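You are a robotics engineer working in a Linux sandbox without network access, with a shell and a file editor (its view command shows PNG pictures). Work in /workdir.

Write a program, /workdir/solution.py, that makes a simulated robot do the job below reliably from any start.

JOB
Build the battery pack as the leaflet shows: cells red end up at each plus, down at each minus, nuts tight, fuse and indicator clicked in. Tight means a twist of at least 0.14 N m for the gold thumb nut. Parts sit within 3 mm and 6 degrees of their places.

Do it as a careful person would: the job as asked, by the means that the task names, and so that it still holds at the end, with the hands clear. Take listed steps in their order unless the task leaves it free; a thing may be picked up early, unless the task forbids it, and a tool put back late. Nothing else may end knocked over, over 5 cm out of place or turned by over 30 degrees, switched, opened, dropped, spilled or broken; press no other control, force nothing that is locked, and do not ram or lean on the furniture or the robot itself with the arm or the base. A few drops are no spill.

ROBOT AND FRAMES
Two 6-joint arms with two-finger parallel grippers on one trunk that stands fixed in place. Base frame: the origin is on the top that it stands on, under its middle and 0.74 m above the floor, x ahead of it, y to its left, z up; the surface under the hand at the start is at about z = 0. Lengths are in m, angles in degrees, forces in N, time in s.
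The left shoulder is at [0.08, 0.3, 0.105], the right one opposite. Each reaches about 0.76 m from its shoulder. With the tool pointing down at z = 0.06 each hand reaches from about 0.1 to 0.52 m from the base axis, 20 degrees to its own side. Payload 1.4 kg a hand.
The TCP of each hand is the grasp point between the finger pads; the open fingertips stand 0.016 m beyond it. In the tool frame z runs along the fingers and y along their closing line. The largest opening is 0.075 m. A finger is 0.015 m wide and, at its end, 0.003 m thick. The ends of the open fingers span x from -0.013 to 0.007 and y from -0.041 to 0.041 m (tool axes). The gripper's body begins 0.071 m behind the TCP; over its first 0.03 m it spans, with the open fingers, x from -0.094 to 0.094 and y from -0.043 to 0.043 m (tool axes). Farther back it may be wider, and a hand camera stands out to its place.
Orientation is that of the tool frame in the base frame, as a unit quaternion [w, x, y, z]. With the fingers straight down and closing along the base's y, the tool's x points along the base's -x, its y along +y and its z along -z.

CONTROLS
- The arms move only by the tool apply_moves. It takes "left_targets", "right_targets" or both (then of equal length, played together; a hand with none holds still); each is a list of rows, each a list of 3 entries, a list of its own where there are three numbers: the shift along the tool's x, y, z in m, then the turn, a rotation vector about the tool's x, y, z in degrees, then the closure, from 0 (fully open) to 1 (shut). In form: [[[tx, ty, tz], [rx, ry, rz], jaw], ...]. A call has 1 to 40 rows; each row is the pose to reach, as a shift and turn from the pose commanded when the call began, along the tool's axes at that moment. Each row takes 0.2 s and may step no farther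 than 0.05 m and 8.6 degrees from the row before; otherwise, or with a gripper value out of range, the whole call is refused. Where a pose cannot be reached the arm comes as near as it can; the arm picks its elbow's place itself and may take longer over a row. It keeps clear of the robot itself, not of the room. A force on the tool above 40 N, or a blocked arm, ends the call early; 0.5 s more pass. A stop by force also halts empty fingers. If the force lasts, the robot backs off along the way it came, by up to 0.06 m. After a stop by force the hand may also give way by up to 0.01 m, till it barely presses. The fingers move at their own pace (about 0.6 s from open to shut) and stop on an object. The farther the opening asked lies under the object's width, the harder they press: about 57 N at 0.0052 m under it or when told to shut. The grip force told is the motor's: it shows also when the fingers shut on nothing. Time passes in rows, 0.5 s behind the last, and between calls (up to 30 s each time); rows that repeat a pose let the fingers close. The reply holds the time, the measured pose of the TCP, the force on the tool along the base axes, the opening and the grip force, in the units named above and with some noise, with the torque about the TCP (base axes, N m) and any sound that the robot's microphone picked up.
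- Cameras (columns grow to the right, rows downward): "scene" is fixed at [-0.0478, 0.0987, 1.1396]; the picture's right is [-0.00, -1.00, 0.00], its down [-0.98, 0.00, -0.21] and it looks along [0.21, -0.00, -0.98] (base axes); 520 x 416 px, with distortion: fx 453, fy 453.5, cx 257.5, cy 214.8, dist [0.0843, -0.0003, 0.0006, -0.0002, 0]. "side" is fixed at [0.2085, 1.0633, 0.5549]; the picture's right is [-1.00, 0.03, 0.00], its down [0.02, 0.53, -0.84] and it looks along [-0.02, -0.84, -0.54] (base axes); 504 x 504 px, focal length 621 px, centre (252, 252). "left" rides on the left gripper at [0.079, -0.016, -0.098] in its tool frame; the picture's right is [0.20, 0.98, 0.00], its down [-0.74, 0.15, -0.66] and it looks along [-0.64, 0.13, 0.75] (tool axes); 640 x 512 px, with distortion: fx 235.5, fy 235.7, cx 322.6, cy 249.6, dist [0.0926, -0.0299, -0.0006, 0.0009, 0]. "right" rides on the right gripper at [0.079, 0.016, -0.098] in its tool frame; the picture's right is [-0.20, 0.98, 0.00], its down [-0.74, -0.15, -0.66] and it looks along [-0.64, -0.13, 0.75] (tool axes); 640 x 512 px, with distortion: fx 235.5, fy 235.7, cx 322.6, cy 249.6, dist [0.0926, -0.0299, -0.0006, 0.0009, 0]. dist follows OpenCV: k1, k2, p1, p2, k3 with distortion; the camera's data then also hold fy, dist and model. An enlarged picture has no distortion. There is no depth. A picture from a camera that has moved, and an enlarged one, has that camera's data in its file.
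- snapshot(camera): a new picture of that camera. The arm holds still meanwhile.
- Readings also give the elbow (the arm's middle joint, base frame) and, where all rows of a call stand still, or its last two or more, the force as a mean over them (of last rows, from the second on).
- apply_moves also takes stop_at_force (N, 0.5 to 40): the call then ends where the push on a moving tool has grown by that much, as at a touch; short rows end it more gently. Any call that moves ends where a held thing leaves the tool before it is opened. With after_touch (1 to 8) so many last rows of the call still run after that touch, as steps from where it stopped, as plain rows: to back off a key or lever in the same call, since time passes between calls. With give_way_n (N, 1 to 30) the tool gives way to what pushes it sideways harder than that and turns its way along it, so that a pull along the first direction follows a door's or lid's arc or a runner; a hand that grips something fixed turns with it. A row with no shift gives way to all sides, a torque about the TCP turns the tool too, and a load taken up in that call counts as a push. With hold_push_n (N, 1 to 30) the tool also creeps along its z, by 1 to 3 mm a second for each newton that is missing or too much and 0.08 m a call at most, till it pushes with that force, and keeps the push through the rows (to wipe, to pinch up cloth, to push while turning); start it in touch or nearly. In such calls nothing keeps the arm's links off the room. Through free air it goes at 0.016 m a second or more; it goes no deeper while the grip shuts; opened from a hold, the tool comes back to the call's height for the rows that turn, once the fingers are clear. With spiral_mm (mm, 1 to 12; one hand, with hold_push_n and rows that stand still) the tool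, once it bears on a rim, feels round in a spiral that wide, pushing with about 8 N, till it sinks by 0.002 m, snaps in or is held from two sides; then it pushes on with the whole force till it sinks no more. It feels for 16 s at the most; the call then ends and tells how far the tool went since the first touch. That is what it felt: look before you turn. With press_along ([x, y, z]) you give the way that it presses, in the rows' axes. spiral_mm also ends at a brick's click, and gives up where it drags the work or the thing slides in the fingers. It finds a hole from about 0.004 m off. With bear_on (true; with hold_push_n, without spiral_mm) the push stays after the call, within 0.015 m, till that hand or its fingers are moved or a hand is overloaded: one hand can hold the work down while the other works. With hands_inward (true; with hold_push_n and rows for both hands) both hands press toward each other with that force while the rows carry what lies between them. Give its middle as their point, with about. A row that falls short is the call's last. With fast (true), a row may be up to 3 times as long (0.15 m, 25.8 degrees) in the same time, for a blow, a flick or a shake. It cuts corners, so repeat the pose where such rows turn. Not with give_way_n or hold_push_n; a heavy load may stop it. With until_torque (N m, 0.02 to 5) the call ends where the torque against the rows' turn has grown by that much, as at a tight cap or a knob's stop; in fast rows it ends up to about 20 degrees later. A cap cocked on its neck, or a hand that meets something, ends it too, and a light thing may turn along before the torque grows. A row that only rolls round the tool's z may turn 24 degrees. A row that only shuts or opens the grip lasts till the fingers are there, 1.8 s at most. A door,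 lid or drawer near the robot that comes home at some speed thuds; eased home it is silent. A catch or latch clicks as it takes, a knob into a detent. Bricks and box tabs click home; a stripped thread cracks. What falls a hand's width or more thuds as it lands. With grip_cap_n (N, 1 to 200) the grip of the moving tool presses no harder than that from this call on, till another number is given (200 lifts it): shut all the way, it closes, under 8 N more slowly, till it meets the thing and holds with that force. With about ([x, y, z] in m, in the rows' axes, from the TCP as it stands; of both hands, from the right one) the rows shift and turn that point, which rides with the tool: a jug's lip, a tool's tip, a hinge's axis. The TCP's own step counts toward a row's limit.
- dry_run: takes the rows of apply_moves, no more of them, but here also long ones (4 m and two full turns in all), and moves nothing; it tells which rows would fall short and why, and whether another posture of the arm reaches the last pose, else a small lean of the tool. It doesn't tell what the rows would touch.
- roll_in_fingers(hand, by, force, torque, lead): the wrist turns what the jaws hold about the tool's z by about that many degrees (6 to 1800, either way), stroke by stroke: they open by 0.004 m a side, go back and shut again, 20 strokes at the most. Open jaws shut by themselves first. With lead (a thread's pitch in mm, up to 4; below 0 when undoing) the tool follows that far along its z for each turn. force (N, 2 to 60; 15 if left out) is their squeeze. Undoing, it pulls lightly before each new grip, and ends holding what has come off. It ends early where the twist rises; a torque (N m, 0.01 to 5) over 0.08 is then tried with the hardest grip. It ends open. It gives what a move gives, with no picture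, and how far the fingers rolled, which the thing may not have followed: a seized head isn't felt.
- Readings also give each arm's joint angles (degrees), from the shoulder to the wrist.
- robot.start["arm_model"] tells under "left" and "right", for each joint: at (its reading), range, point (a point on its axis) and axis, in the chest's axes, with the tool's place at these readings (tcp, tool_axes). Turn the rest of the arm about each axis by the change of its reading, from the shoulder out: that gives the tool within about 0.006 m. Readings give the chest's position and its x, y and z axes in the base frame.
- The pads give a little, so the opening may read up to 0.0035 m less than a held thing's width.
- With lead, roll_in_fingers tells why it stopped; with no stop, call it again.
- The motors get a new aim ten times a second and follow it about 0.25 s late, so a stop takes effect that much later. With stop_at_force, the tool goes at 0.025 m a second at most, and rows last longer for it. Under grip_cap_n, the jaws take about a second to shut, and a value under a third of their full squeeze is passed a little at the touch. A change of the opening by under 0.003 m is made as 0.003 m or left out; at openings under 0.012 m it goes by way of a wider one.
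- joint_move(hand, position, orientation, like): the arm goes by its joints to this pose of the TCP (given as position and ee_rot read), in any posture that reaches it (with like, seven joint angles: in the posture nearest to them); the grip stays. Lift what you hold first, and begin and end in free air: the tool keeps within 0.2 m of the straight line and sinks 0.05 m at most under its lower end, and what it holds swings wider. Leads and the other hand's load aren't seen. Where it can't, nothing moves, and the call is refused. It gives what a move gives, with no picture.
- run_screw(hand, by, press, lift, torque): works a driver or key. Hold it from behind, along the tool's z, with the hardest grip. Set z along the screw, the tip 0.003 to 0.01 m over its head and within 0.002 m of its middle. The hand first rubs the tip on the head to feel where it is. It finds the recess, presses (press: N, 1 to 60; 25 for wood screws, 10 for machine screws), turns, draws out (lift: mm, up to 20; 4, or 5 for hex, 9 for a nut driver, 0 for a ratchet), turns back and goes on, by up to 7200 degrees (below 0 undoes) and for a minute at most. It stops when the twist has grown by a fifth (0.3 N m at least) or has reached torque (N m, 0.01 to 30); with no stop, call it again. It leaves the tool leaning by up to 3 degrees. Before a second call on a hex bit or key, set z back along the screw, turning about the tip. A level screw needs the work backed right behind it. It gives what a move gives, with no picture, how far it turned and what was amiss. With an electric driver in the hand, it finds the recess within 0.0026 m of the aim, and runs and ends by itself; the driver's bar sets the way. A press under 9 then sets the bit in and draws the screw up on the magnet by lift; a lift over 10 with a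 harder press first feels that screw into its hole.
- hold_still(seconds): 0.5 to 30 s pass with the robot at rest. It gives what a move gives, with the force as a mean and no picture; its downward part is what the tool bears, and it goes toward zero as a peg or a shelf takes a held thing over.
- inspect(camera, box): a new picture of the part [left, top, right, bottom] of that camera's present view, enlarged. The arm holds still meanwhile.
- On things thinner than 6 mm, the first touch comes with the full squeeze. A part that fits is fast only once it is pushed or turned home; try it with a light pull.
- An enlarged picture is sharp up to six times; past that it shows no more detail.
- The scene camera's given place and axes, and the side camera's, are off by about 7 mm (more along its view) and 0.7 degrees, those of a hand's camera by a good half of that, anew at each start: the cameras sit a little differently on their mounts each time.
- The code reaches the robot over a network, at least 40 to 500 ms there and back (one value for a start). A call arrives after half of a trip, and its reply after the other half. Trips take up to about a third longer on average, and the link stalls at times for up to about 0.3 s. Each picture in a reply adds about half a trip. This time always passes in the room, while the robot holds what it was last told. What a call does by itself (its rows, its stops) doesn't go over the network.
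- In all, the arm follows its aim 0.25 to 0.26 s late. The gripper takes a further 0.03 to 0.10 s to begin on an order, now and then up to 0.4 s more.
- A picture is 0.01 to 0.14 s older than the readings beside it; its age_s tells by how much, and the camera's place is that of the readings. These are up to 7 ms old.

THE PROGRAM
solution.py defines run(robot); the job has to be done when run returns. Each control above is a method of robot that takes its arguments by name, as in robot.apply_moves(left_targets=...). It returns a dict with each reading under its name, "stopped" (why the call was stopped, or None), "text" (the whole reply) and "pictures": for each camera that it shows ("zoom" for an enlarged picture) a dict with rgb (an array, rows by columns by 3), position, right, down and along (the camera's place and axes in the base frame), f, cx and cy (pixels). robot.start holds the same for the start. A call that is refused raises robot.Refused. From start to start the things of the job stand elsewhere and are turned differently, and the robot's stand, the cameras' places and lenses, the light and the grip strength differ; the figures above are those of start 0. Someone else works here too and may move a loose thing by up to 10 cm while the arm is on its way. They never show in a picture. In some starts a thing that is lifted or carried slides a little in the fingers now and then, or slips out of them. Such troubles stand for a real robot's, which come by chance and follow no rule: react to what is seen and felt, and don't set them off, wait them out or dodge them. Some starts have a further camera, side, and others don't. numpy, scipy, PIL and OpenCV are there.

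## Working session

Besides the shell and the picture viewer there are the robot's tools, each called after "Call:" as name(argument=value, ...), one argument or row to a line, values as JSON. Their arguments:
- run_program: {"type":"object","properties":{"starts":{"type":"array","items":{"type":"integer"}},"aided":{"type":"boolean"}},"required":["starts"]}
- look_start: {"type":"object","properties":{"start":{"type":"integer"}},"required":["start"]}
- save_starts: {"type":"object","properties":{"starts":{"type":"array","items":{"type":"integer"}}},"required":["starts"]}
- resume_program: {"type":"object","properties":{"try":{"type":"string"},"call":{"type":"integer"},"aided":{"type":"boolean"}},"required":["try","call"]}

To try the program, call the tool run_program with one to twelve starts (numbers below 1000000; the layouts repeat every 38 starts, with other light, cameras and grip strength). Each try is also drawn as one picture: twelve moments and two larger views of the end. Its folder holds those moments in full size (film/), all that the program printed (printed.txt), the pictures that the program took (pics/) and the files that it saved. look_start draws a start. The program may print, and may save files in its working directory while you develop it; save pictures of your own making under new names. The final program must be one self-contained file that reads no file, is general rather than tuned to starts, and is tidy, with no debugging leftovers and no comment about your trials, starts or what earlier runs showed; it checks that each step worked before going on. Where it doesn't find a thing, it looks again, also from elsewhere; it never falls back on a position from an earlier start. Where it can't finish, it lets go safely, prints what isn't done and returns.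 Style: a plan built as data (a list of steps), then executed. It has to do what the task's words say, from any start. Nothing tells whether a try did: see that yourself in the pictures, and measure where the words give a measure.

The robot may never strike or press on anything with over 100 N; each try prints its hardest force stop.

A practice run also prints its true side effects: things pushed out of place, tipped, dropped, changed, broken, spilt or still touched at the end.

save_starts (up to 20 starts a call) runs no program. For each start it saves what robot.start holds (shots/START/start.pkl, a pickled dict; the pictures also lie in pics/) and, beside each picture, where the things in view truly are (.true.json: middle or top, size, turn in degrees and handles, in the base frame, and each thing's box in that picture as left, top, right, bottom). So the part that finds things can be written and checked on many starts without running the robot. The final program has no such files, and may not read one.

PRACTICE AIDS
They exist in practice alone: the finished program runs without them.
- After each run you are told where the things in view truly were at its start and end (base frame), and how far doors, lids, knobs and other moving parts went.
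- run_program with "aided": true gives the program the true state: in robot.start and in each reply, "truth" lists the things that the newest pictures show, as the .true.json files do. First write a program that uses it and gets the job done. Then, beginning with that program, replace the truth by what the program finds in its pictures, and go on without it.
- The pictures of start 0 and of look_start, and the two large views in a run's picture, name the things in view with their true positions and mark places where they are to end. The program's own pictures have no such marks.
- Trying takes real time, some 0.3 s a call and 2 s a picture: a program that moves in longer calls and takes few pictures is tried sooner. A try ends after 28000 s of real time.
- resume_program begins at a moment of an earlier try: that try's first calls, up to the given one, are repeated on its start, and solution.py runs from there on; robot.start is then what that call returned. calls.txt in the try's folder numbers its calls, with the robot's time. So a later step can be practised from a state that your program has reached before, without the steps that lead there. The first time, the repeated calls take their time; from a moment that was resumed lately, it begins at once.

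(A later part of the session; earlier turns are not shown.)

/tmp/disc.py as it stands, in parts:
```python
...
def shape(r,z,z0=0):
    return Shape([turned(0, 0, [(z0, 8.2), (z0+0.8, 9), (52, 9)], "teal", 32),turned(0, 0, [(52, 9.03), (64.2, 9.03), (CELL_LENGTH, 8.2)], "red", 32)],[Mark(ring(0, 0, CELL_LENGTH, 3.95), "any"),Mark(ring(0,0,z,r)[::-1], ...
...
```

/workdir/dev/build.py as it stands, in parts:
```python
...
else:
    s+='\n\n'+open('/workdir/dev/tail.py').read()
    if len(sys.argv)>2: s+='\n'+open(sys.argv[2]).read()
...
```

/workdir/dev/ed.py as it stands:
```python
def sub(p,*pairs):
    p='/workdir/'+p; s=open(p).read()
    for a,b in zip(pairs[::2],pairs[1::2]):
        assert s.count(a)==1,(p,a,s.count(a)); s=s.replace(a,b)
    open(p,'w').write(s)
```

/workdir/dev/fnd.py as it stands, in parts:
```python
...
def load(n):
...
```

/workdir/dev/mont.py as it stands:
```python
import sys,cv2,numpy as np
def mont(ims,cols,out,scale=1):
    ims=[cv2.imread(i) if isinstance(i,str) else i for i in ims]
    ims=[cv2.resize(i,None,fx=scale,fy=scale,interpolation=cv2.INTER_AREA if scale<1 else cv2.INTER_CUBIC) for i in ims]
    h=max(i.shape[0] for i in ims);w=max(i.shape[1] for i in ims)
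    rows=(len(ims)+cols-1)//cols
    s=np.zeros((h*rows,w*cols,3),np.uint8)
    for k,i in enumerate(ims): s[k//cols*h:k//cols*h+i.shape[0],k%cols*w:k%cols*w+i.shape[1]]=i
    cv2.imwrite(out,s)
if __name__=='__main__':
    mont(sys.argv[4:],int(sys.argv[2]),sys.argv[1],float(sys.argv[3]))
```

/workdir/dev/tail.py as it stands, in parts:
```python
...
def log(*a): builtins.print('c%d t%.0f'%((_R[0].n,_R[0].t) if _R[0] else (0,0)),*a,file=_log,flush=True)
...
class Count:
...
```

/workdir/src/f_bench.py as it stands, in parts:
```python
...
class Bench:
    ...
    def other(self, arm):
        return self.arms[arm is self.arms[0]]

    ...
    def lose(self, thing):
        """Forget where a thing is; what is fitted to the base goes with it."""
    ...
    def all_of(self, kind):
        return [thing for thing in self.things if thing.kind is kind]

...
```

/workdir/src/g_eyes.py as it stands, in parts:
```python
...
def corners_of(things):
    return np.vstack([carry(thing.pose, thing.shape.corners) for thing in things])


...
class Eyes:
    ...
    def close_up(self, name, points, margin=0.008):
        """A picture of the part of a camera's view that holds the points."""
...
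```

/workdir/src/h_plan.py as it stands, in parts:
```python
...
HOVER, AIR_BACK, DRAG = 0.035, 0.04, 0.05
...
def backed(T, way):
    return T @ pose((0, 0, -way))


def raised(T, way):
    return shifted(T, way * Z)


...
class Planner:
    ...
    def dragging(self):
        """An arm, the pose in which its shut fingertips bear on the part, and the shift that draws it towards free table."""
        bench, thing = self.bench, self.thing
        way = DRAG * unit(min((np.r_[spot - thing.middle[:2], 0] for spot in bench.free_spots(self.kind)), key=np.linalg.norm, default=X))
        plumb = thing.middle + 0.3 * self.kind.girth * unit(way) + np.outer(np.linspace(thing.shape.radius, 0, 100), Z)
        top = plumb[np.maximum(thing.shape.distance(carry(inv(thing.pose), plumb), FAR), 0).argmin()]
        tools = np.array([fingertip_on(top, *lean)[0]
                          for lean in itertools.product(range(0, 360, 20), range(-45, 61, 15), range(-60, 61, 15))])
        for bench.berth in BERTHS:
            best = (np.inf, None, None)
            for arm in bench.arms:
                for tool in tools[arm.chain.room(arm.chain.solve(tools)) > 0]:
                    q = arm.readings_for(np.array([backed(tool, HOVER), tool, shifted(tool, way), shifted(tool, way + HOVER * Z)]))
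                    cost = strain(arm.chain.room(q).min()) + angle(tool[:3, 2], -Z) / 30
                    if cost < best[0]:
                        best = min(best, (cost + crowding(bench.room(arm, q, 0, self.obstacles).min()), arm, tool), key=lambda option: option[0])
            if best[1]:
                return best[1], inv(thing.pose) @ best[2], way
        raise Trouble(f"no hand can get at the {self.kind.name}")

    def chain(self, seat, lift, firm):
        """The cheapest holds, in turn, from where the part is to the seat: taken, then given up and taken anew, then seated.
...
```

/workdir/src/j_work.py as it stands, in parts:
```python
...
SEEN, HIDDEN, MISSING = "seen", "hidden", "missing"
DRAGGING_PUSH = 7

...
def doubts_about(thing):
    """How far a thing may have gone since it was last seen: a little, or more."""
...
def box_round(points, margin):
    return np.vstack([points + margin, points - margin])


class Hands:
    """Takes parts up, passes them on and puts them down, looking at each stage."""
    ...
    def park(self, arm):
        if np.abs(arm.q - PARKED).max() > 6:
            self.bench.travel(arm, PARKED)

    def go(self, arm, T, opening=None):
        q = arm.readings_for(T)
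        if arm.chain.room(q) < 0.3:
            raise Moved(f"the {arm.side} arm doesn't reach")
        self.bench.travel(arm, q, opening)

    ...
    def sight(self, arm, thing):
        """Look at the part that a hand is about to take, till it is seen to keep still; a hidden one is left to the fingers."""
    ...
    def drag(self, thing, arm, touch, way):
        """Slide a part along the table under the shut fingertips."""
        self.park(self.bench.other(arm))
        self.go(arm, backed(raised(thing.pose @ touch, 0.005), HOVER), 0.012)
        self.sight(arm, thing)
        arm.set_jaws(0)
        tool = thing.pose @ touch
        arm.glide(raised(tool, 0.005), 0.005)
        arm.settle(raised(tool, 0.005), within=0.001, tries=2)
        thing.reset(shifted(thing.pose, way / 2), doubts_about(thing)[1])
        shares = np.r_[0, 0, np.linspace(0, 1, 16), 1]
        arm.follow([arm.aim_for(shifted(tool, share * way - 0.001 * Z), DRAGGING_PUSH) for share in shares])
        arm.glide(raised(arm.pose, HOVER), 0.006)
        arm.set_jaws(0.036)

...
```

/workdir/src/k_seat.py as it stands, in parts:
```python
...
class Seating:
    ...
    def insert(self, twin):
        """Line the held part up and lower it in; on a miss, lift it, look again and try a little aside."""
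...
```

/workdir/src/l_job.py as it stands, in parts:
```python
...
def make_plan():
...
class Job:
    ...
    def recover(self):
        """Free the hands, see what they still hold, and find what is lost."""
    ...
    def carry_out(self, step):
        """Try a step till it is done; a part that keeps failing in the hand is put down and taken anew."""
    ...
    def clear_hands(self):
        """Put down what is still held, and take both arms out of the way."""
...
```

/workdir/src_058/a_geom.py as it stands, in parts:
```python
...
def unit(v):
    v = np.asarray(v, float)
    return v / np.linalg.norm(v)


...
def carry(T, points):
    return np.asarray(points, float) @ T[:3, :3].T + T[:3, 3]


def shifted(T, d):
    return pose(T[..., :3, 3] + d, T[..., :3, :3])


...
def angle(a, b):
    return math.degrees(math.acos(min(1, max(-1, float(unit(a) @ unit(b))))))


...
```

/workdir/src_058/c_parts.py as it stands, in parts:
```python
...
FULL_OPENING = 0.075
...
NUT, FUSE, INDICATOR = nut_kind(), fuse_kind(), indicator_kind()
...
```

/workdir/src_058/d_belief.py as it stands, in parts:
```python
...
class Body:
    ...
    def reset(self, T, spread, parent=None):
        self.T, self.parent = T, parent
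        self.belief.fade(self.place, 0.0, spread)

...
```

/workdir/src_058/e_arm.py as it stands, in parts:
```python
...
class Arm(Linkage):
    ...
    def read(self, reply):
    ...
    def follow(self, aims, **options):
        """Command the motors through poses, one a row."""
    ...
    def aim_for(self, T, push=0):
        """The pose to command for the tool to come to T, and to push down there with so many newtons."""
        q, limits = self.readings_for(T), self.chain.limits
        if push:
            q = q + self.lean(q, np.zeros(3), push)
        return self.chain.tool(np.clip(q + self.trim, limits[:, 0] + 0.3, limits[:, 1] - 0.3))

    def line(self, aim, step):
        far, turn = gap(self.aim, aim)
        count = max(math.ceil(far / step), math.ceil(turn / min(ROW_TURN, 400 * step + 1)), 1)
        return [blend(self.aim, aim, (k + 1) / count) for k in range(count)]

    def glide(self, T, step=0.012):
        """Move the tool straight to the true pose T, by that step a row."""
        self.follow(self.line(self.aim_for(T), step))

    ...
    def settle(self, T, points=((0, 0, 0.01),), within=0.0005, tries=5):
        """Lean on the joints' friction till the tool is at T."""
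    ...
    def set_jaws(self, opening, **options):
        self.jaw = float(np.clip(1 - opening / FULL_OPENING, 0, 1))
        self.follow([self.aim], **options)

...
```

Call:
resume_program(
  try="058_start195",
  call=1245,
)

```text
start 195: the program crashed; ended at 1859 s after 234 calls; force stops 0; side effects: none; picture: runs/061_start195/film.png
truly, at the start (base frame, m): pack base middle [0.312, -0.031, 0.046], turned 4.0 degrees; lithium cell middle [0.398, -0.216, 0.037], turned -108.0 degrees; lithium cell middle [0.382, -0.265, 0.037], turned -108.0 degrees; lithium cell middle [0.365, -0.315, 0.037], turned -108.0 degrees; lithium cell middle [0.449, -0.233, 0.037], turned -108.0 degrees; lithium cell middle [0.433, -0.282, 0.037], turned -108.0 degrees; lithium cell middle [0.416, -0.332, 0.037], turned -108.0 degrees; spacer frame middle [0.315, 0.242, 0.02], turned -89.0 degrees; contact bridge middle [0.385, 0.242, 0.021], turned -89.0 degrees; gold thumb nut middle [0.091, -0.169, 0.007], turned -29.0 degrees; gold thumb nut middle [0.289, -0.341, 0.007], turned -22.0 degrees; plug-in fuse middle [0.191, 0.302, 0.005], turned 178.0 degrees; charge indicator middle [0.092, 0.164, 0.008], turned -146.0 degrees; cell block middle [0.407, -0.274, 0.008], turned -108.0 degrees; frame rest middle [0.35, 0.242, 0.008], turned -89.0 degrees; fuse holder middle [0.255, 0.175, 0.005], turned -90.0 degrees
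truly, at the end (base frame, m): pack base middle [0.314, -0.031, 0.046], turned 5.0 degrees; lithium cell middle [0.257, -0.036, 0.041], turned -7.0 degrees; lithium cell middle [0.348, -0.028, 0.04], turned -74.0 degrees; lithium cell middle [0.325, -0.03, 0.04], turned 22.0 degrees; lithium cell middle [0.303, -0.032, 0.041], turned -178.0 degrees; lithium cell middle [0.28, -0.034, 0.04], turned 22.0 degrees; spacer frame middle [0.314, -0.031, 0.052], turned 5.0 degrees; contact bridge middle [0.314, -0.03, 0.078], turned 5.0 degrees; gold thumb nut middle [0.396, -0.024, 0.089], turned 164.0 degrees; gold thumb nut middle [0.232, -0.038, 0.09], turned 28.0 degrees; plug-in fuse middle [0.118, 0.303, 0.005], turned 89.0 degrees; charge indicator middle [0.092, 0.164, 0.008], turned -146.0 degrees; fuse holder middle [0.255, 0.175, 0.005], turned -90.0 degrees; frame rest middle [0.35, 0.242, 0.008], turned -89.0 degrees; keypad board middle [0.29, -0.685, 0.027], turned -90.0 degrees; blue plug middle [0.201, 0.629, 0.007], turned -90.0 degrees
fuse clicked in: no hand can take the fuse
fuse clicked in: no hand can take the fuse
fuse clicked in: no hand can take the fuse
fuse clicked in: no hand can take the fuse
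fuse clicked in: no hand can take the fuse
fuse clicked in: no hand can take the fuse
fuse clicked in: no hand can take the fuse
fuse clicked in: no hand can take the fuse
fuse clicked in: no hand can take the fuse
fuse clicked in: no hand can take the fuse
fuse clicked in: no hand can take the fuse
fuse clicked in: no hand can take the fuse
fuse clicked in: no hand can take the fuse
fuse clicked in: no hand can take the fuse
fuse clicked in: no hand can take the fuse
fuse clicked in: no hand can take the fuse
Traceback (most recent call last):
  File "solution.py", line 3167, in run
    for step in make_plan()[11:]: job.carry_out(step); log('>>> done',step.text)
                                  ~~~~~~~~~~~~~^^^^^^
  File "solution.py", line 3142, in carry_out
    _carry(s,step)
    ~~~~~~^^^^^^^^
  File "solution.py", line 2998, in carry_out
    raise Trouble(str(failure))
<run_path>.Trouble: no hand can take the fuse
```

```bash
cd /workdir; grep -v "find\|creep\| pack" runs/061_start195/log.txt | cut -c1-190 | head -40; sed -n '1300,1325p' runs/061_start195/calls.txt | head -30;  python3 dev/mont.py view/m.png 3 0.8 $(ls runs/061_start195/v*.jpg | head -3) $(ls runs/061_start195/f1[345]*.jpg | tail -3)
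```

```text
c1250 t1390 STEP 11 fuse clicked in real 1
c1262 t1395   found [] missing ['fuse']
c1276 t1404   found [] missing ['fuse']
c1285 t1404   found [] missing ['fuse']
c1294 t1404   found ['fuse'] missing []
c1299 t1421   found ['fuse'] missing []
c1299 t1421 >>> fuse clicked in: no hand can take the fuse
c1306 t1434   found ['fuse'] missing []
c1309 t1463     look l fus 0.93/120 d2.8 a2.0
c1315 t1475 >>> fuse clicked in: no hand can take the fuse
c1322 t1482   found ['fuse'] missing []
c1322 t1482 >>> fuse clicked in: no hand can take the fuse
c1331 t1500   found ['fuse'] missing []
c1334 t1528     look l fus 0.92/124 d1.8 a1.0
c1340 t1540 >>> fuse clicked in: no hand can take the fuse
c1347 t1546   found ['fuse'] missing []
c1347 t1546 >>> fuse clicked in: no hand can take the fuse
c1354 t1561   found ['fuse'] missing []
c1357 t1584     look l fus 0.90/124 d0.9 a0.6
c1364 t1596 >>> fuse clicked in: no hand can take the fuse
c1371 t1603   found ['fuse'] missing []
c1371 t1603 >>> fuse clicked in: no hand can take the fuse
c1378 t1616   found ['fuse'] missing []
c1381 t1637     look l fus 0.91/122 d1.6 a1.1
c1387 t1649 >>> fuse clicked in: no hand can take the fuse
c1394 t1656   found ['fuse'] missing []
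c1394 t1656 >>> fuse clicked in: no hand can take the fuse
c1401 t1670   found ['fuse'] missing []
c1404 t1688     look l fus 0.93/118 d0.9 a1.4
c1410 t1700 >>> fuse clicked in: no hand can take the fuse
c1417 t1707   found ['fuse'] missing []
c1417 t1707 >>> fuse clicked in: no hand can take the fuse
c1424 t1723   found ['fuse'] missing []
c1427 t1740     look l fus 0.88/112 d1.5 a0.5
c1433 t1752 >>> fuse clicked in: no hand can take the fuse
c1440 t1759   found ['fuse'] missing []
c1440 t1759 >>> fuse clicked in: no hand can take the fuse
c1447 t1771   found ['fuse'] missing []
c1450 t1792     look l fus 0.94/120 d0.5 a1.4
c1457 t1805 >>> fuse clicked in: no hand can take the fuse
1300 1428.5 s apply_moves
1301 1429.6 s hold_still
1302 1430.6 s apply_moves
1303 1431.1 s dry_run
1304 1433.5 s apply_moves
1305 1433.5 s inspect
1306 1456.5 s dry_run
1307 1462.9 s apply_moves
1308 1463.0 s inspect
1309 1464.1 s apply_moves
1310 1466.3 s apply_moves
1311 1467.1 s apply_moves
1312 1471.6 s apply_moves
1313 1474.0 s apply_moves
1314 1475.0 s apply_moves
1315 1476.1 s hold_still
1316 1477.1 s apply_moves
1317 1478.2 s hold_still
1318 1479.0 s apply_moves
1319 1479.3 s dry_run
1320 1481.6 s apply_moves
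1321 1481.7 s inspect
1322 1489.1 s hold_still
1323 1490.2 s apply_moves
1324 1491.2 s hold_still
1325 1492.0 s apply_moves
```

View /workdir/view/m.png

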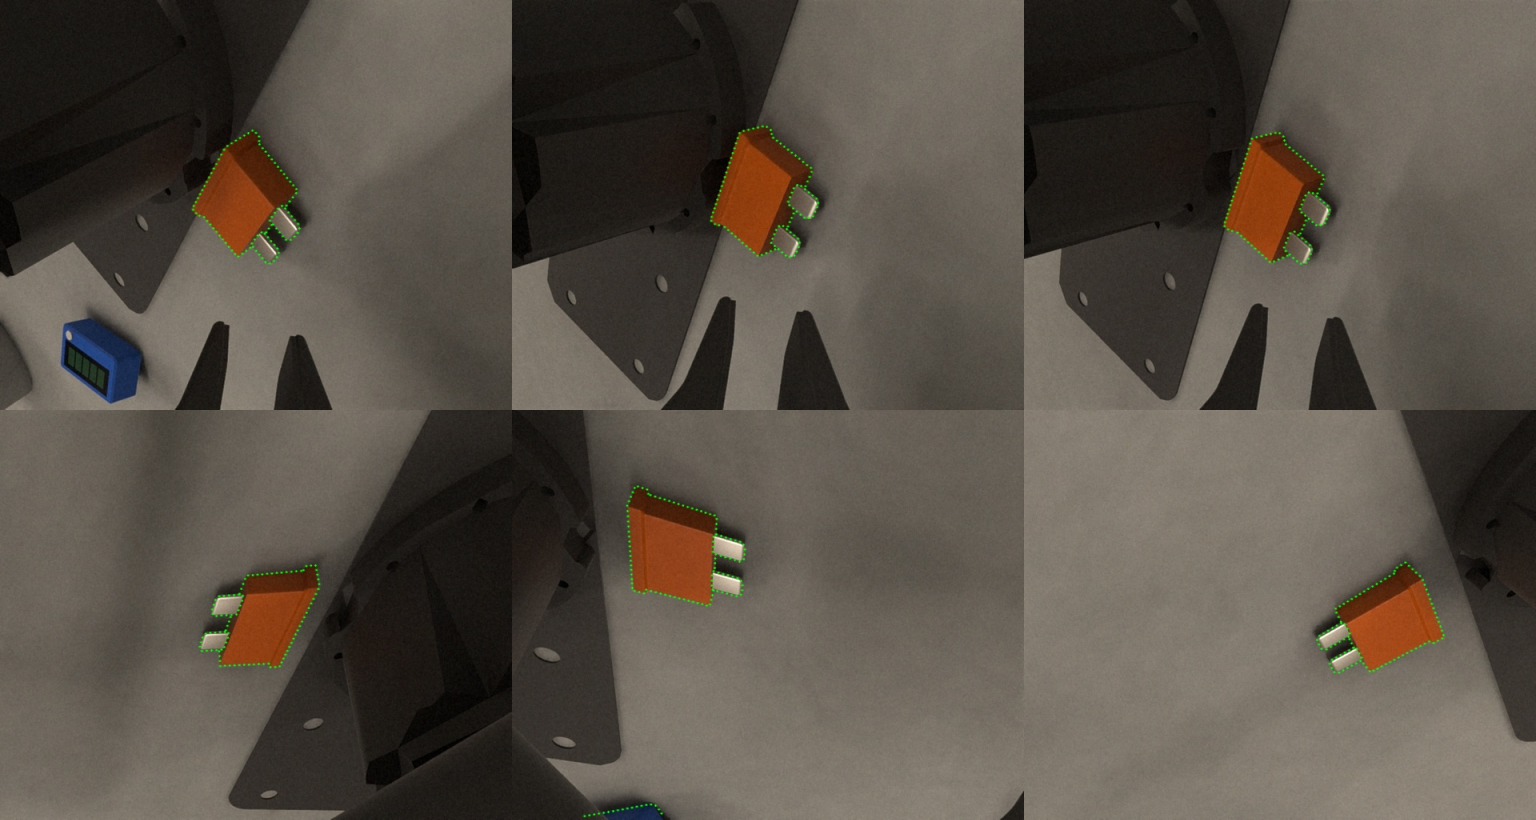

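```bash
cd /workdir; cat > /tmp/x.py <<'E'
def drag(self, thing, arm, touch, way):
        self.park(self.bench.other(arm))
        self.go(arm, backed(raised(thing.pose @ touch, 0.005), HOVER), 0.012)
        self.sight(arm, thing)
        arm.set_jaws(0)
        tool = thing.pose @ touch
        def st(tag,T):
            v=self.eyes.close_up(arm.side,box_round(corners_of([thing]),.02)); cv2.imwrite('d%04d.jpg'%self.bench.robot.n,v.rgb[:,:,::-1])
            log(tag,((arm.pose-T)[:3]@[0,0,.016,1])*1000,'F',arm.force,'q',arm.q)
        log('lean',angle(tool[:3,2],-Z),tool[:3,:3].ravel(),'way',way*1000,'touch',carry(touch,[0,0,.016])*1000)
        arm.glide(raised(tool, 0.005), 0.005)
        arm.settle(raised(tool, 0.005), within=0.001, tries=2); st('above',tool)
        for share in (0,.1,.3,.6,1):
            T=shifted(tool, share * way - 0.001 * Z); aim=arm.aim_for(T, DRAGGING_PUSH)
            arm.follow(arm.line(aim,0.003)+[aim]); st('share %.1f'%share,shifted(tool,share*way))
        arm.glide(raised(arm.pose, HOVER), 0.006)
        raise SystemExit
Hands.drag=drag
def run(robot):
    robot=_R[0]=Count(robot); job=load('/workdir/runs/058_start195/s11_1222.pkl',robot); robot.n=1246
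    for arm in job.bench.arms:
        arm.read(robot.start); arm.aim,arm.aim_known=arm.chain.tool(arm.q),False
        arm.jaw=float(np.clip(1-arm.width/FULL_OPENING,0,1))
    job.bench.lose(job.bench.all_of(FUSE)[0])
    try:
        job.recover()
        for step in make_plan()[11:]: job.carry_out(step); log('>>> done',step.text)
        job.clear_hands()
    except SystemExit: pass
    except Exception: log(traceback.format_exc()); raise
E
python3 dev/build.py dev /tmp/x.py
```

```text
3189 lines
```

Call:
resume_program(
  try="058_start195",
  call=1245,
)

```text
start 195: the program ran to its end; ended at 1529 s after 97 calls; force stops 0; side effects: none; picture: runs/062_start195/film.png
truly, at the start (base frame, m): pack base middle [0.312, -0.031, 0.046], turned 4.0 degrees; lithium cell middle [0.398, -0.216, 0.037], turned -108.0 degrees; lithium cell middle [0.382, -0.265, 0.037], turned -108.0 degrees; lithium cell middle [0.365, -0.315, 0.037], turned -108.0 degrees; lithium cell middle [0.449, -0.233, 0.037], turned -108.0 degrees; lithium cell middle [0.433, -0.282, 0.037], turned -108.0 degrees; lithium cell middle [0.416, -0.332, 0.037], turned -108.0 degrees; spacer frame middle [0.315, 0.242, 0.02], turned -89.0 degrees; contact bridge middle [0.385, 0.242, 0.021], turned -89.0 degrees; gold thumb nut middle [0.091, -0.169, 0.007], turned -29.0 degrees; gold thumb nut middle [0.289, -0.341, 0.007], turned -22.0 degrees; plug-in fuse middle [0.191, 0.302, 0.005], turned 178.0 degrees; charge indicator middle [0.092, 0.164, 0.008], turned -146.0 degrees; cell block middle [0.407, -0.274, 0.008], turned -108.0 degrees; frame rest middle [0.35, 0.242, 0.008], turned -89.0 degrees; fuse holder middle [0.255, 0.175, 0.005], turned -90.0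 degrees
truly, at the end (base frame, m): pack base middle [0.314, -0.031, 0.046], turned 5.0 degrees; lithium cell middle [0.257, -0.036, 0.041], turned -7.0 degrees; lithium cell middle [0.348, -0.028, 0.04], turned -74.0 degrees; lithium cell middle [0.325, -0.03, 0.04], turned 22.0 degrees; lithium cell middle [0.303, -0.032, 0.041], turned -178.0 degrees; lithium cell middle [0.28, -0.034, 0.04], turned 22.0 degrees; spacer frame middle [0.314, -0.031, 0.052], turned 5.0 degrees; contact bridge middle [0.314, -0.03, 0.078], turned 5.0 degrees; gold thumb nut middle [0.396, -0.024, 0.089], turned 164.0 degrees; gold thumb nut middle [0.232, -0.038, 0.09], turned 28.0 degrees; plug-in fuse middle [0.11, 0.303, 0.005], turned 88.0 degrees; charge indicator middle [0.092, 0.164, 0.008], turned -146.0 degrees; fuse holder middle [0.255, 0.175, 0.005], turned -90.0 degrees; frame rest middle [0.35, 0.242, 0.008], turned -89.0 degrees; keypad board middle [0.29, -0.685, 0.027], turned -90.0 degrees; cell block middle [0.407, -0.274, 0.008], turned -108.0 degrees
fuse clicked in: no hand can take the fuse
fuse clicked in: the robot itself is in the left arm's way
fuse clicked in: no hand can take the fuse
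```

```bash
cd /workdir; grep -v "find\|creep\| pack" runs/062_start195/log.txt | cut -c1-220 | tail -9; python3 dev/mont.py view/m.png 3 0.8 runs/062_start195/d*.jpg
```

```text
c1326 t1510     look l fus 0.93/122 d3.7 a1.9
c1327 t1510     look l fus 0.92/122 d0.1 a0.3
c1328 t1511 lean 46.71161963578195 [-0.18  0.67 -0.72  0.98  0.13 -0.13  0.   -0.73 -0.69] way [ 39.01 -31.28   0.  ] touch [3.07 4.34 8.65]
c1332 t1515 above [ 0.17 -0.37  4.68] F [-0.2 -0.9  0.3] q [  6.83   8.83 138.66  77.84  78.41 -78.9 ]
c1334 t1519 share 0.0 [ 2.87 -0.47 -1.79] F [ 2.5 -0.4  8.6] q [  6.45  10.01 138.8   76.01  78.45 -78.44]
c1336 t1520 share 0.1 [ 4.2   1.77 -8.1 ] F [-2.1  1.8  4.4] q [  7.03  10.69 138.67  74.23  78.48 -78.58]
c1338 t1522 share 0.3 [-0.27  4.6  -8.26] F [-1.7  1.8  3.1] q [  8.87  12.33 137.42  74.47  78.15 -77.69]
c1340 t1524 share 0.6 [-2.92  5.87 -8.11] F [-2.5  1.   2.7] q [ 10.91  14.86 134.63  75.04  76.96 -75.92]
c1342 t1526 share 1.0 [-0.55  4.28 -8.22] F [-3.3  1.7  2.8] q [ 13.32  17.97 129.81  75.99  74.98 -74.39]
```

View /workdir/view/m.png

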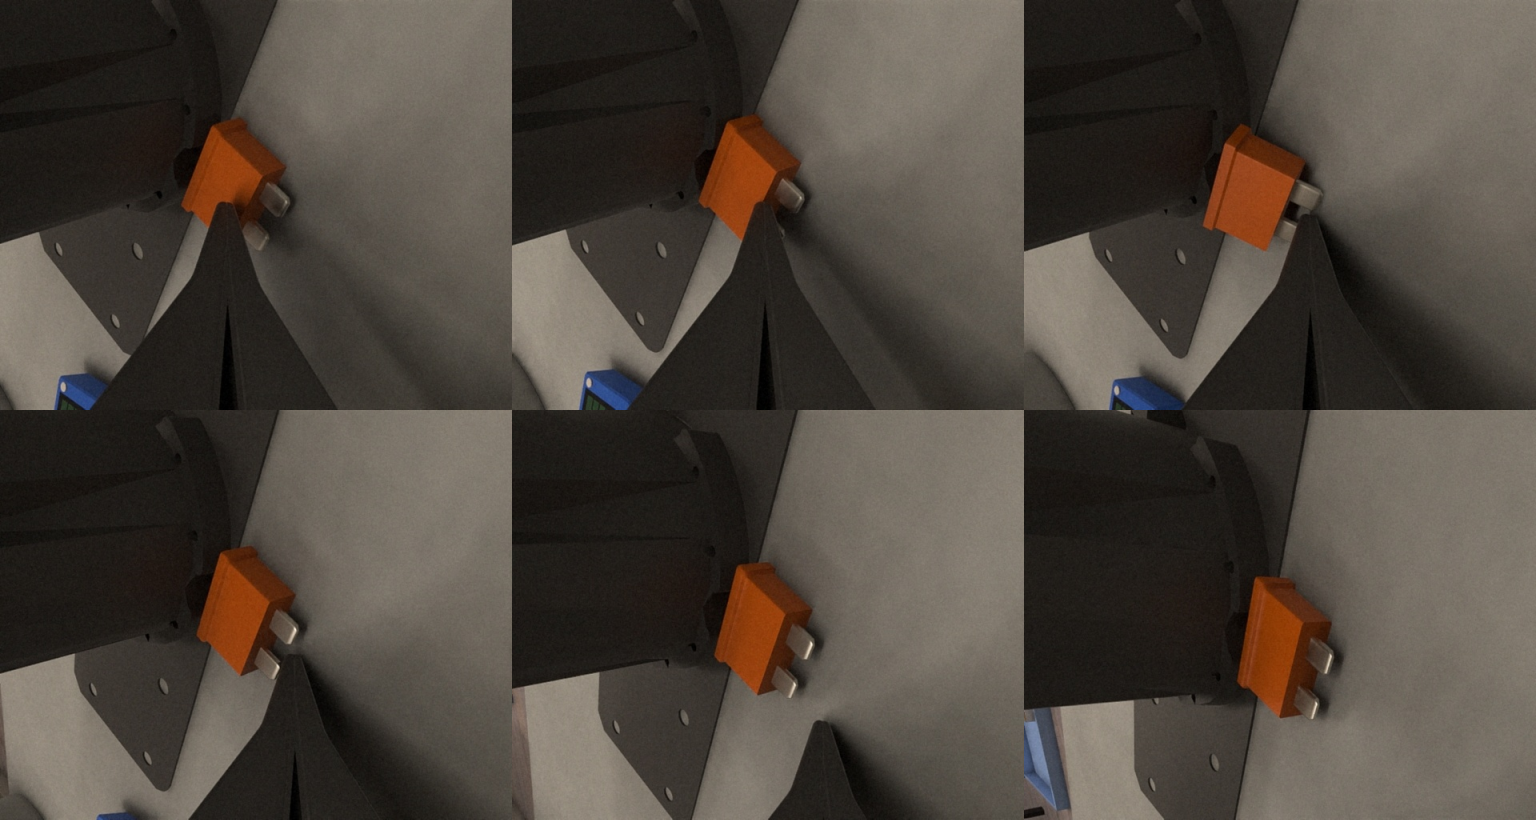

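```bash
cd /workdir; cat > /tmp/e.py <<'E'
import sys; sys.path.insert(0,'/workdir/dev')
from ed import sub
sub('src/h_plan.py','''        plumb = thing.middle + 0.3 * self.kind.girth * unit(way) + np.outer(np.linspace(thing.shape.radius, 0, 100), Z)
''','''        plumb = carry(thing.pose, thing.shape.solids[0].corners.mean(0)) + np.outer(np.linspace(thing.shape.radius, 0, 100), Z)
''')
sub('src/j_work.py','DRAGGING_PUSH = 7','DRAGGING_PUSH = 5')
E
python3 /tmp/e.py; python3 dev/build.py dev /tmp/x.py
```

```text
3189 lines
```

Call:
resume_program(
  try="058_start195",
  call=1245,
)

```text
start 195: the program ran to its end; ended at 1532 s after 96 calls; force stops 0; side effects: none; picture: runs/063_start195/film.png
truly, at the start (base frame, m): pack base middle [0.312, -0.031, 0.046], turned 4.0 degrees; lithium cell middle [0.398, -0.216, 0.037], turned -108.0 degrees; lithium cell middle [0.382, -0.265, 0.037], turned -108.0 degrees; lithium cell middle [0.365, -0.315, 0.037], turned -108.0 degrees; lithium cell middle [0.449, -0.233, 0.037], turned -108.0 degrees; lithium cell middle [0.433, -0.282, 0.037], turned -108.0 degrees; lithium cell middle [0.416, -0.332, 0.037], turned -108.0 degrees; spacer frame middle [0.315, 0.242, 0.02], turned -89.0 degrees; contact bridge middle [0.385, 0.242, 0.021], turned -89.0 degrees; gold thumb nut middle [0.091, -0.169, 0.007], turned -29.0 degrees; gold thumb nut middle [0.289, -0.341, 0.007], turned -22.0 degrees; plug-in fuse middle [0.191, 0.302, 0.005], turned 178.0 degrees; charge indicator middle [0.092, 0.164, 0.008], turned -146.0 degrees; cell block middle [0.407, -0.274, 0.008], turned -108.0 degrees; frame rest middle [0.35, 0.242, 0.008], turned -89.0 degrees; fuse holder middle [0.255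, 0.175, 0.005], turned -90.0 degrees
truly, at the end (base frame, m): pack base middle [0.314, -0.031, 0.046], turned 5.0 degrees; lithium cell middle [0.257, -0.036, 0.041], turned -7.0 degrees; lithium cell middle [0.348, -0.028, 0.04], turned -74.0 degrees; lithium cell middle [0.325, -0.03, 0.04], turned 22.0 degrees; lithium cell middle [0.303, -0.032, 0.041], turned -178.0 degrees; lithium cell middle [0.28, -0.034, 0.04], turned 22.0 degrees; spacer frame middle [0.314, -0.031, 0.052], turned 5.0 degrees; contact bridge middle [0.314, -0.03, 0.078], turned 5.0 degrees; gold thumb nut middle [0.396, -0.024, 0.089], turned 164.0 degrees; gold thumb nut middle [0.232, -0.038, 0.09], turned 28.0 degrees; plug-in fuse middle [0.149, 0.275, 0.005], turned 88.0 degrees; charge indicator middle [0.092, 0.164, 0.008], turned -146.0 degrees; fuse holder middle [0.255, 0.175, 0.005], turned -90.0 degrees; frame rest middle [0.35, 0.242, 0.008], turned -89.0 degrees; keypad board middle [0.29, -0.685, 0.027], turned -90.0 degrees; cell block middle [0.407, -0.274, 0.008], turned -108.0 degrees
fuse clicked in: no hand can take the fuse
fuse clicked in: the robot itself is in the left arm's way
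fuse clicked in: no hand can take the fuse
```

```bash
cd /workdir; grep -v "find\|creep\| pack" runs/063_start195/log.txt | cut -c1-220 | tail -19; python3 dev/mont.py view/m.png 3 0.8 runs/063_start195/d*.jpg
```

```text
c1285 t1404   found [] missing ['fuse']
c1294 t1404   found ['fuse'] missing []
c1299 t1421   found ['fuse'] missing []
c1299 t1421 >>> fuse clicked in: no hand can take the fuse
c1306 t1434   found ['fuse'] missing []
c1307 t1434    !! balk left 4 [ -9.18  -5.79 130.88  84.87  76.71 -74.79] [153.8  318.52  69.05]
c1307 t1434 >>> fuse clicked in: the robot itself is in the left arm's way
c1314 t1470   found ['fuse'] missing []
c1314 t1470 >>> fuse clicked in: no hand can take the fuse
c1321 t1483   found ['fuse'] missing []
c1326 t1515     look l fus 0.93/123 d3.9 a1.2
c1327 t1515     look l fus 0.94/123 d0.2 a0.1
c1328 t1516 lean 47.630665630270514 [ 0.17  0.72 -0.68  0.95  0.06  0.3   0.25 -0.69 -0.67] way [ 39.03 -31.25   0.  ] touch [-4.21  5.46 13.34]
c1331 t1519 above [ 1.22 -0.87  4.97] F [ 0.6 -0.2  0.1] q [ 29.24  10.89 140.15  76.16  86.39 -67.35]
c1333 t1522 share 0.0 [ 1.26 -0.85  0.75] F [ 0.7 -0.7  6.5] q [ 29.41  12.06 140.37  75.04  86.39 -67.38]
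c1335 t1524 share 0.1 [-2.79  1.91  0.77] F [-0.2  0.1  5.8] q [ 29.65  13.33 139.94  75.23  86.32 -67.22]
c1337 t1525 share 0.3 [-3.95  3.7   0.68] F [-1.1  1.   6.1] q [ 29.92  14.62 138.08  75.69  86.21 -67.06]
c1339 t1527 share 0.6 [-3.48  2.84  1.14] F [-0.5  1.8  4.3] q [ 30.6   17.09 134.26  76.86  85.6  -66.54]
c1341 t1530 share 1.0 [-4.29  3.38  0.86] F [-1.1  1.6  5.3] q [ 31.26  20.48 129.48  78.34  85.05 -66.02]
```

View /workdir/view/m.png

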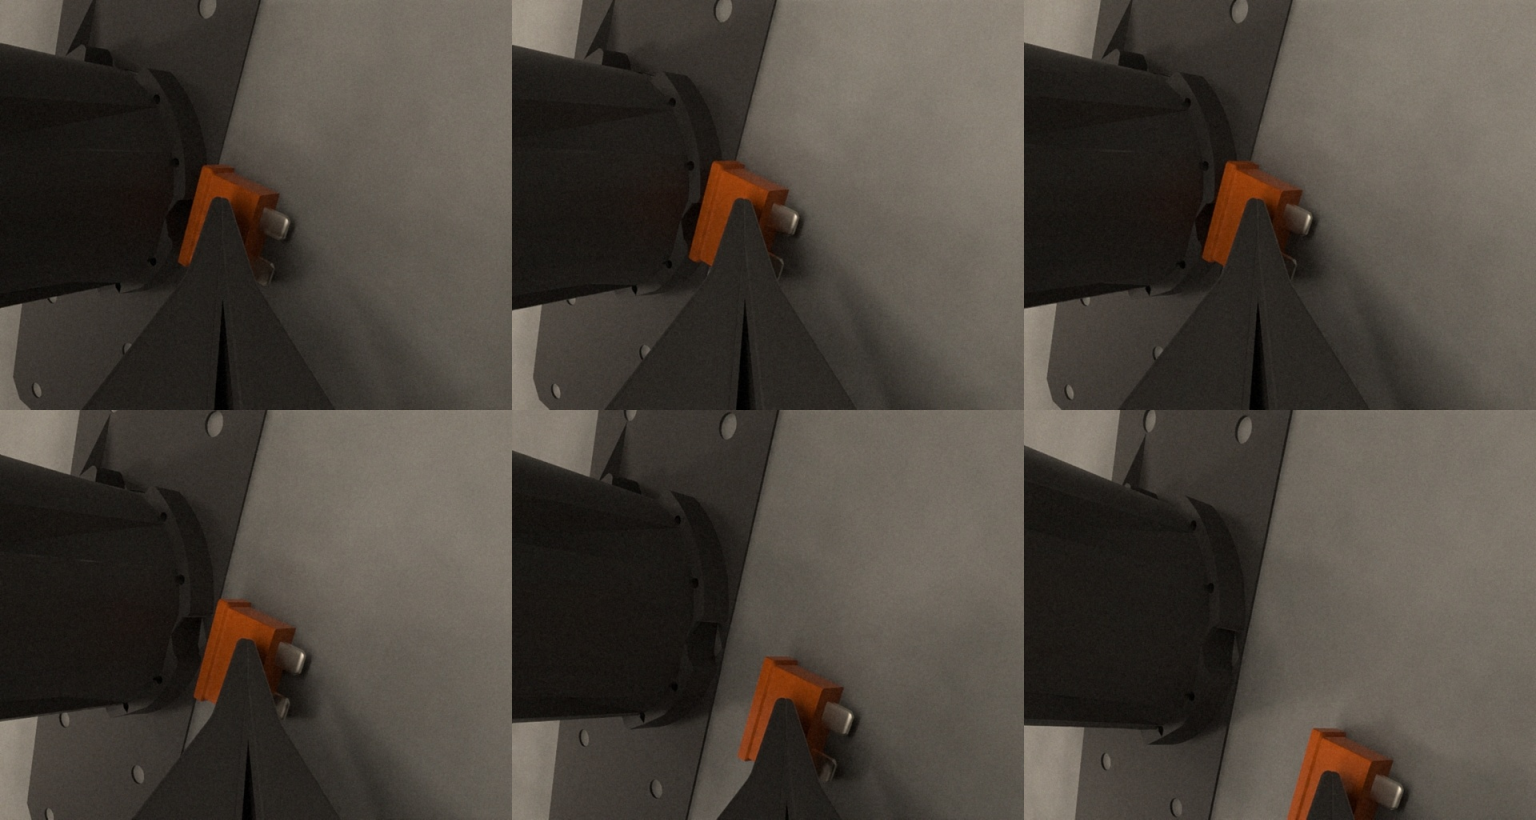

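```bash
cd /workdir; cat > /tmp/e.py <<'E'
import sys; sys.path.insert(0,'/workdir/dev')
from ed import sub
sub('src/j_work.py','''        thing.reset(shifted(thing.pose, way / 2), doubts_about(thing)[1])
        shares = np.r_[0, 0, np.linspace(0, 1, 16), 1]
        arm.follow([arm.aim_for(shifted(tool, share * way - 0.001 * Z), DRAGGING_PUSH) for share in shares])
''','''        thing.reset(shifted(thing.pose, 0.75 * way), doubts_about(thing)[1])
        for share in (0, 0.1, 0.3, 0.6, 1):
            aim = arm.aim_for(shifted(tool, share * way - 0.001 * Z), DRAGGING_PUSH)
            arm.follow(arm.line(aim, 0.003) + [aim])
''')
E
python3 /tmp/e.py; sed -i '1,/^Hands.drag=drag/d' /tmp/x.py; python3 dev/build.py dev /tmp/x.py
```

```text
3172 lines
```

Call:
resume_program(
  try="058_start195",
  call=1245,
)

```text
start 195: the program ran to its end; ended at 1696 s after 247 calls; force stops 0; side effects: none; picture: runs/064_start195/film.png
truly, at the start (base frame, m): pack base middle [0.312, -0.031, 0.046], turned 4.0 degrees; lithium cell middle [0.398, -0.216, 0.037], turned -108.0 degrees; lithium cell middle [0.382, -0.265, 0.037], turned -108.0 degrees; lithium cell middle [0.365, -0.315, 0.037], turned -108.0 degrees; lithium cell middle [0.449, -0.233, 0.037], turned -108.0 degrees; lithium cell middle [0.433, -0.282, 0.037], turned -108.0 degrees; lithium cell middle [0.416, -0.332, 0.037], turned -108.0 degrees; spacer frame middle [0.315, 0.242, 0.02], turned -89.0 degrees; contact bridge middle [0.385, 0.242, 0.021], turned -89.0 degrees; gold thumb nut middle [0.091, -0.169, 0.007], turned -29.0 degrees; gold thumb nut middle [0.289, -0.341, 0.007], turned -22.0 degrees; plug-in fuse middle [0.191, 0.302, 0.005], turned 178.0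 degrees; charge indicator middle [0.092, 0.164, 0.008], turned -146.0 degrees; cell block middle [0.407, -0.274, 0.008], turned -108.0 degrees; frame rest middle [0.35, 0.242, 0.008], turned -89.0 degrees; fuse holder middle [0.255, 0.175, 0.005], turned -90.0 degrees
truly, at the end (base frame, m): pack base middle [0.314, -0.031, 0.046], turned 5.0 degrees; lithium cell middle [0.257, -0.036, 0.041], turned -7.0 degrees; lithium cell middle [0.348, -0.029, 0.04], turned -74.0 degrees; lithium cell middle [0.325, -0.031, 0.04], turned 22.0 degrees; lithium cell middle [0.303, -0.032, 0.041], turned -178.0 degrees; lithium cell middle [0.28, -0.034, 0.04], turned 22.0 degrees; lithium cell middle [0.371, -0.026, 0.04], turned 11.0 degrees; spacer frame middle [0.314, -0.031, 0.052], turned 5.0 degrees; contact bridge middle [0.314, -0.03, 0.078], turned 5.0 degrees; gold thumb nut middle [0.396, -0.024, 0.089], turned 164.0 degrees; gold thumb nut middle [0.232, -0.038, 0.09], turned 28.0 degrees; plug-in fuse middle [0.278, -0.034, 0.088], turned -175.0 degrees; charge indicator middle [0.344, -0.028, 0.087], turned 5.0 degrees; blue plug middle [0.201, 0.629, 0.007], turned -90.0 degrees; signal generator middle [0.325, 0.675, 0.048], turned -90.0 degrees; frame rest middle [0.35, 0.242, 0.008], turned -89.0 degrees
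fuse clicked in: no hand can take the fuse
fuse clicked in: no hand can take the fuse
fuse clicked in: the fuse was moved to where it can be gripped
```

```bash
cd /workdir && cp -r src src_065 && python3 dev/build.py clean && OMP_NUM_THREADS=1 python3 dev/lint.py solution.py; wc solution.py; awk '{ if (length($0) > 125) print NR": "length($0) }' solution.py | head -40
```

```text
3008 lines
undefined []
unused ['run']
methods never used ['click_in', 'screw_on']
attrs never read []
long lines [1802]
  3007  17741 148240 solution.py
530: 127
654: 131
703: 128
708: 131
729: 126
731: 129
760: 126
857: 128
859: 127
996: 127
1091: 129
1119: 133
1152: 128
1227: 129
1230: 129
1233: 130
1248: 131
1256: 135
1316: 132
1441: 128
1543: 134
1557: 131
1640: 137
1652: 129
1682: 137
1726: 126
1752: 134
1755: 128
1760: 130
1769: 132
1777: 132
1790: 138
1791: 127
1799: 131
1802: 145
1818: 136
1897: 128
1946: 135
1964: 135
2037: 126
```

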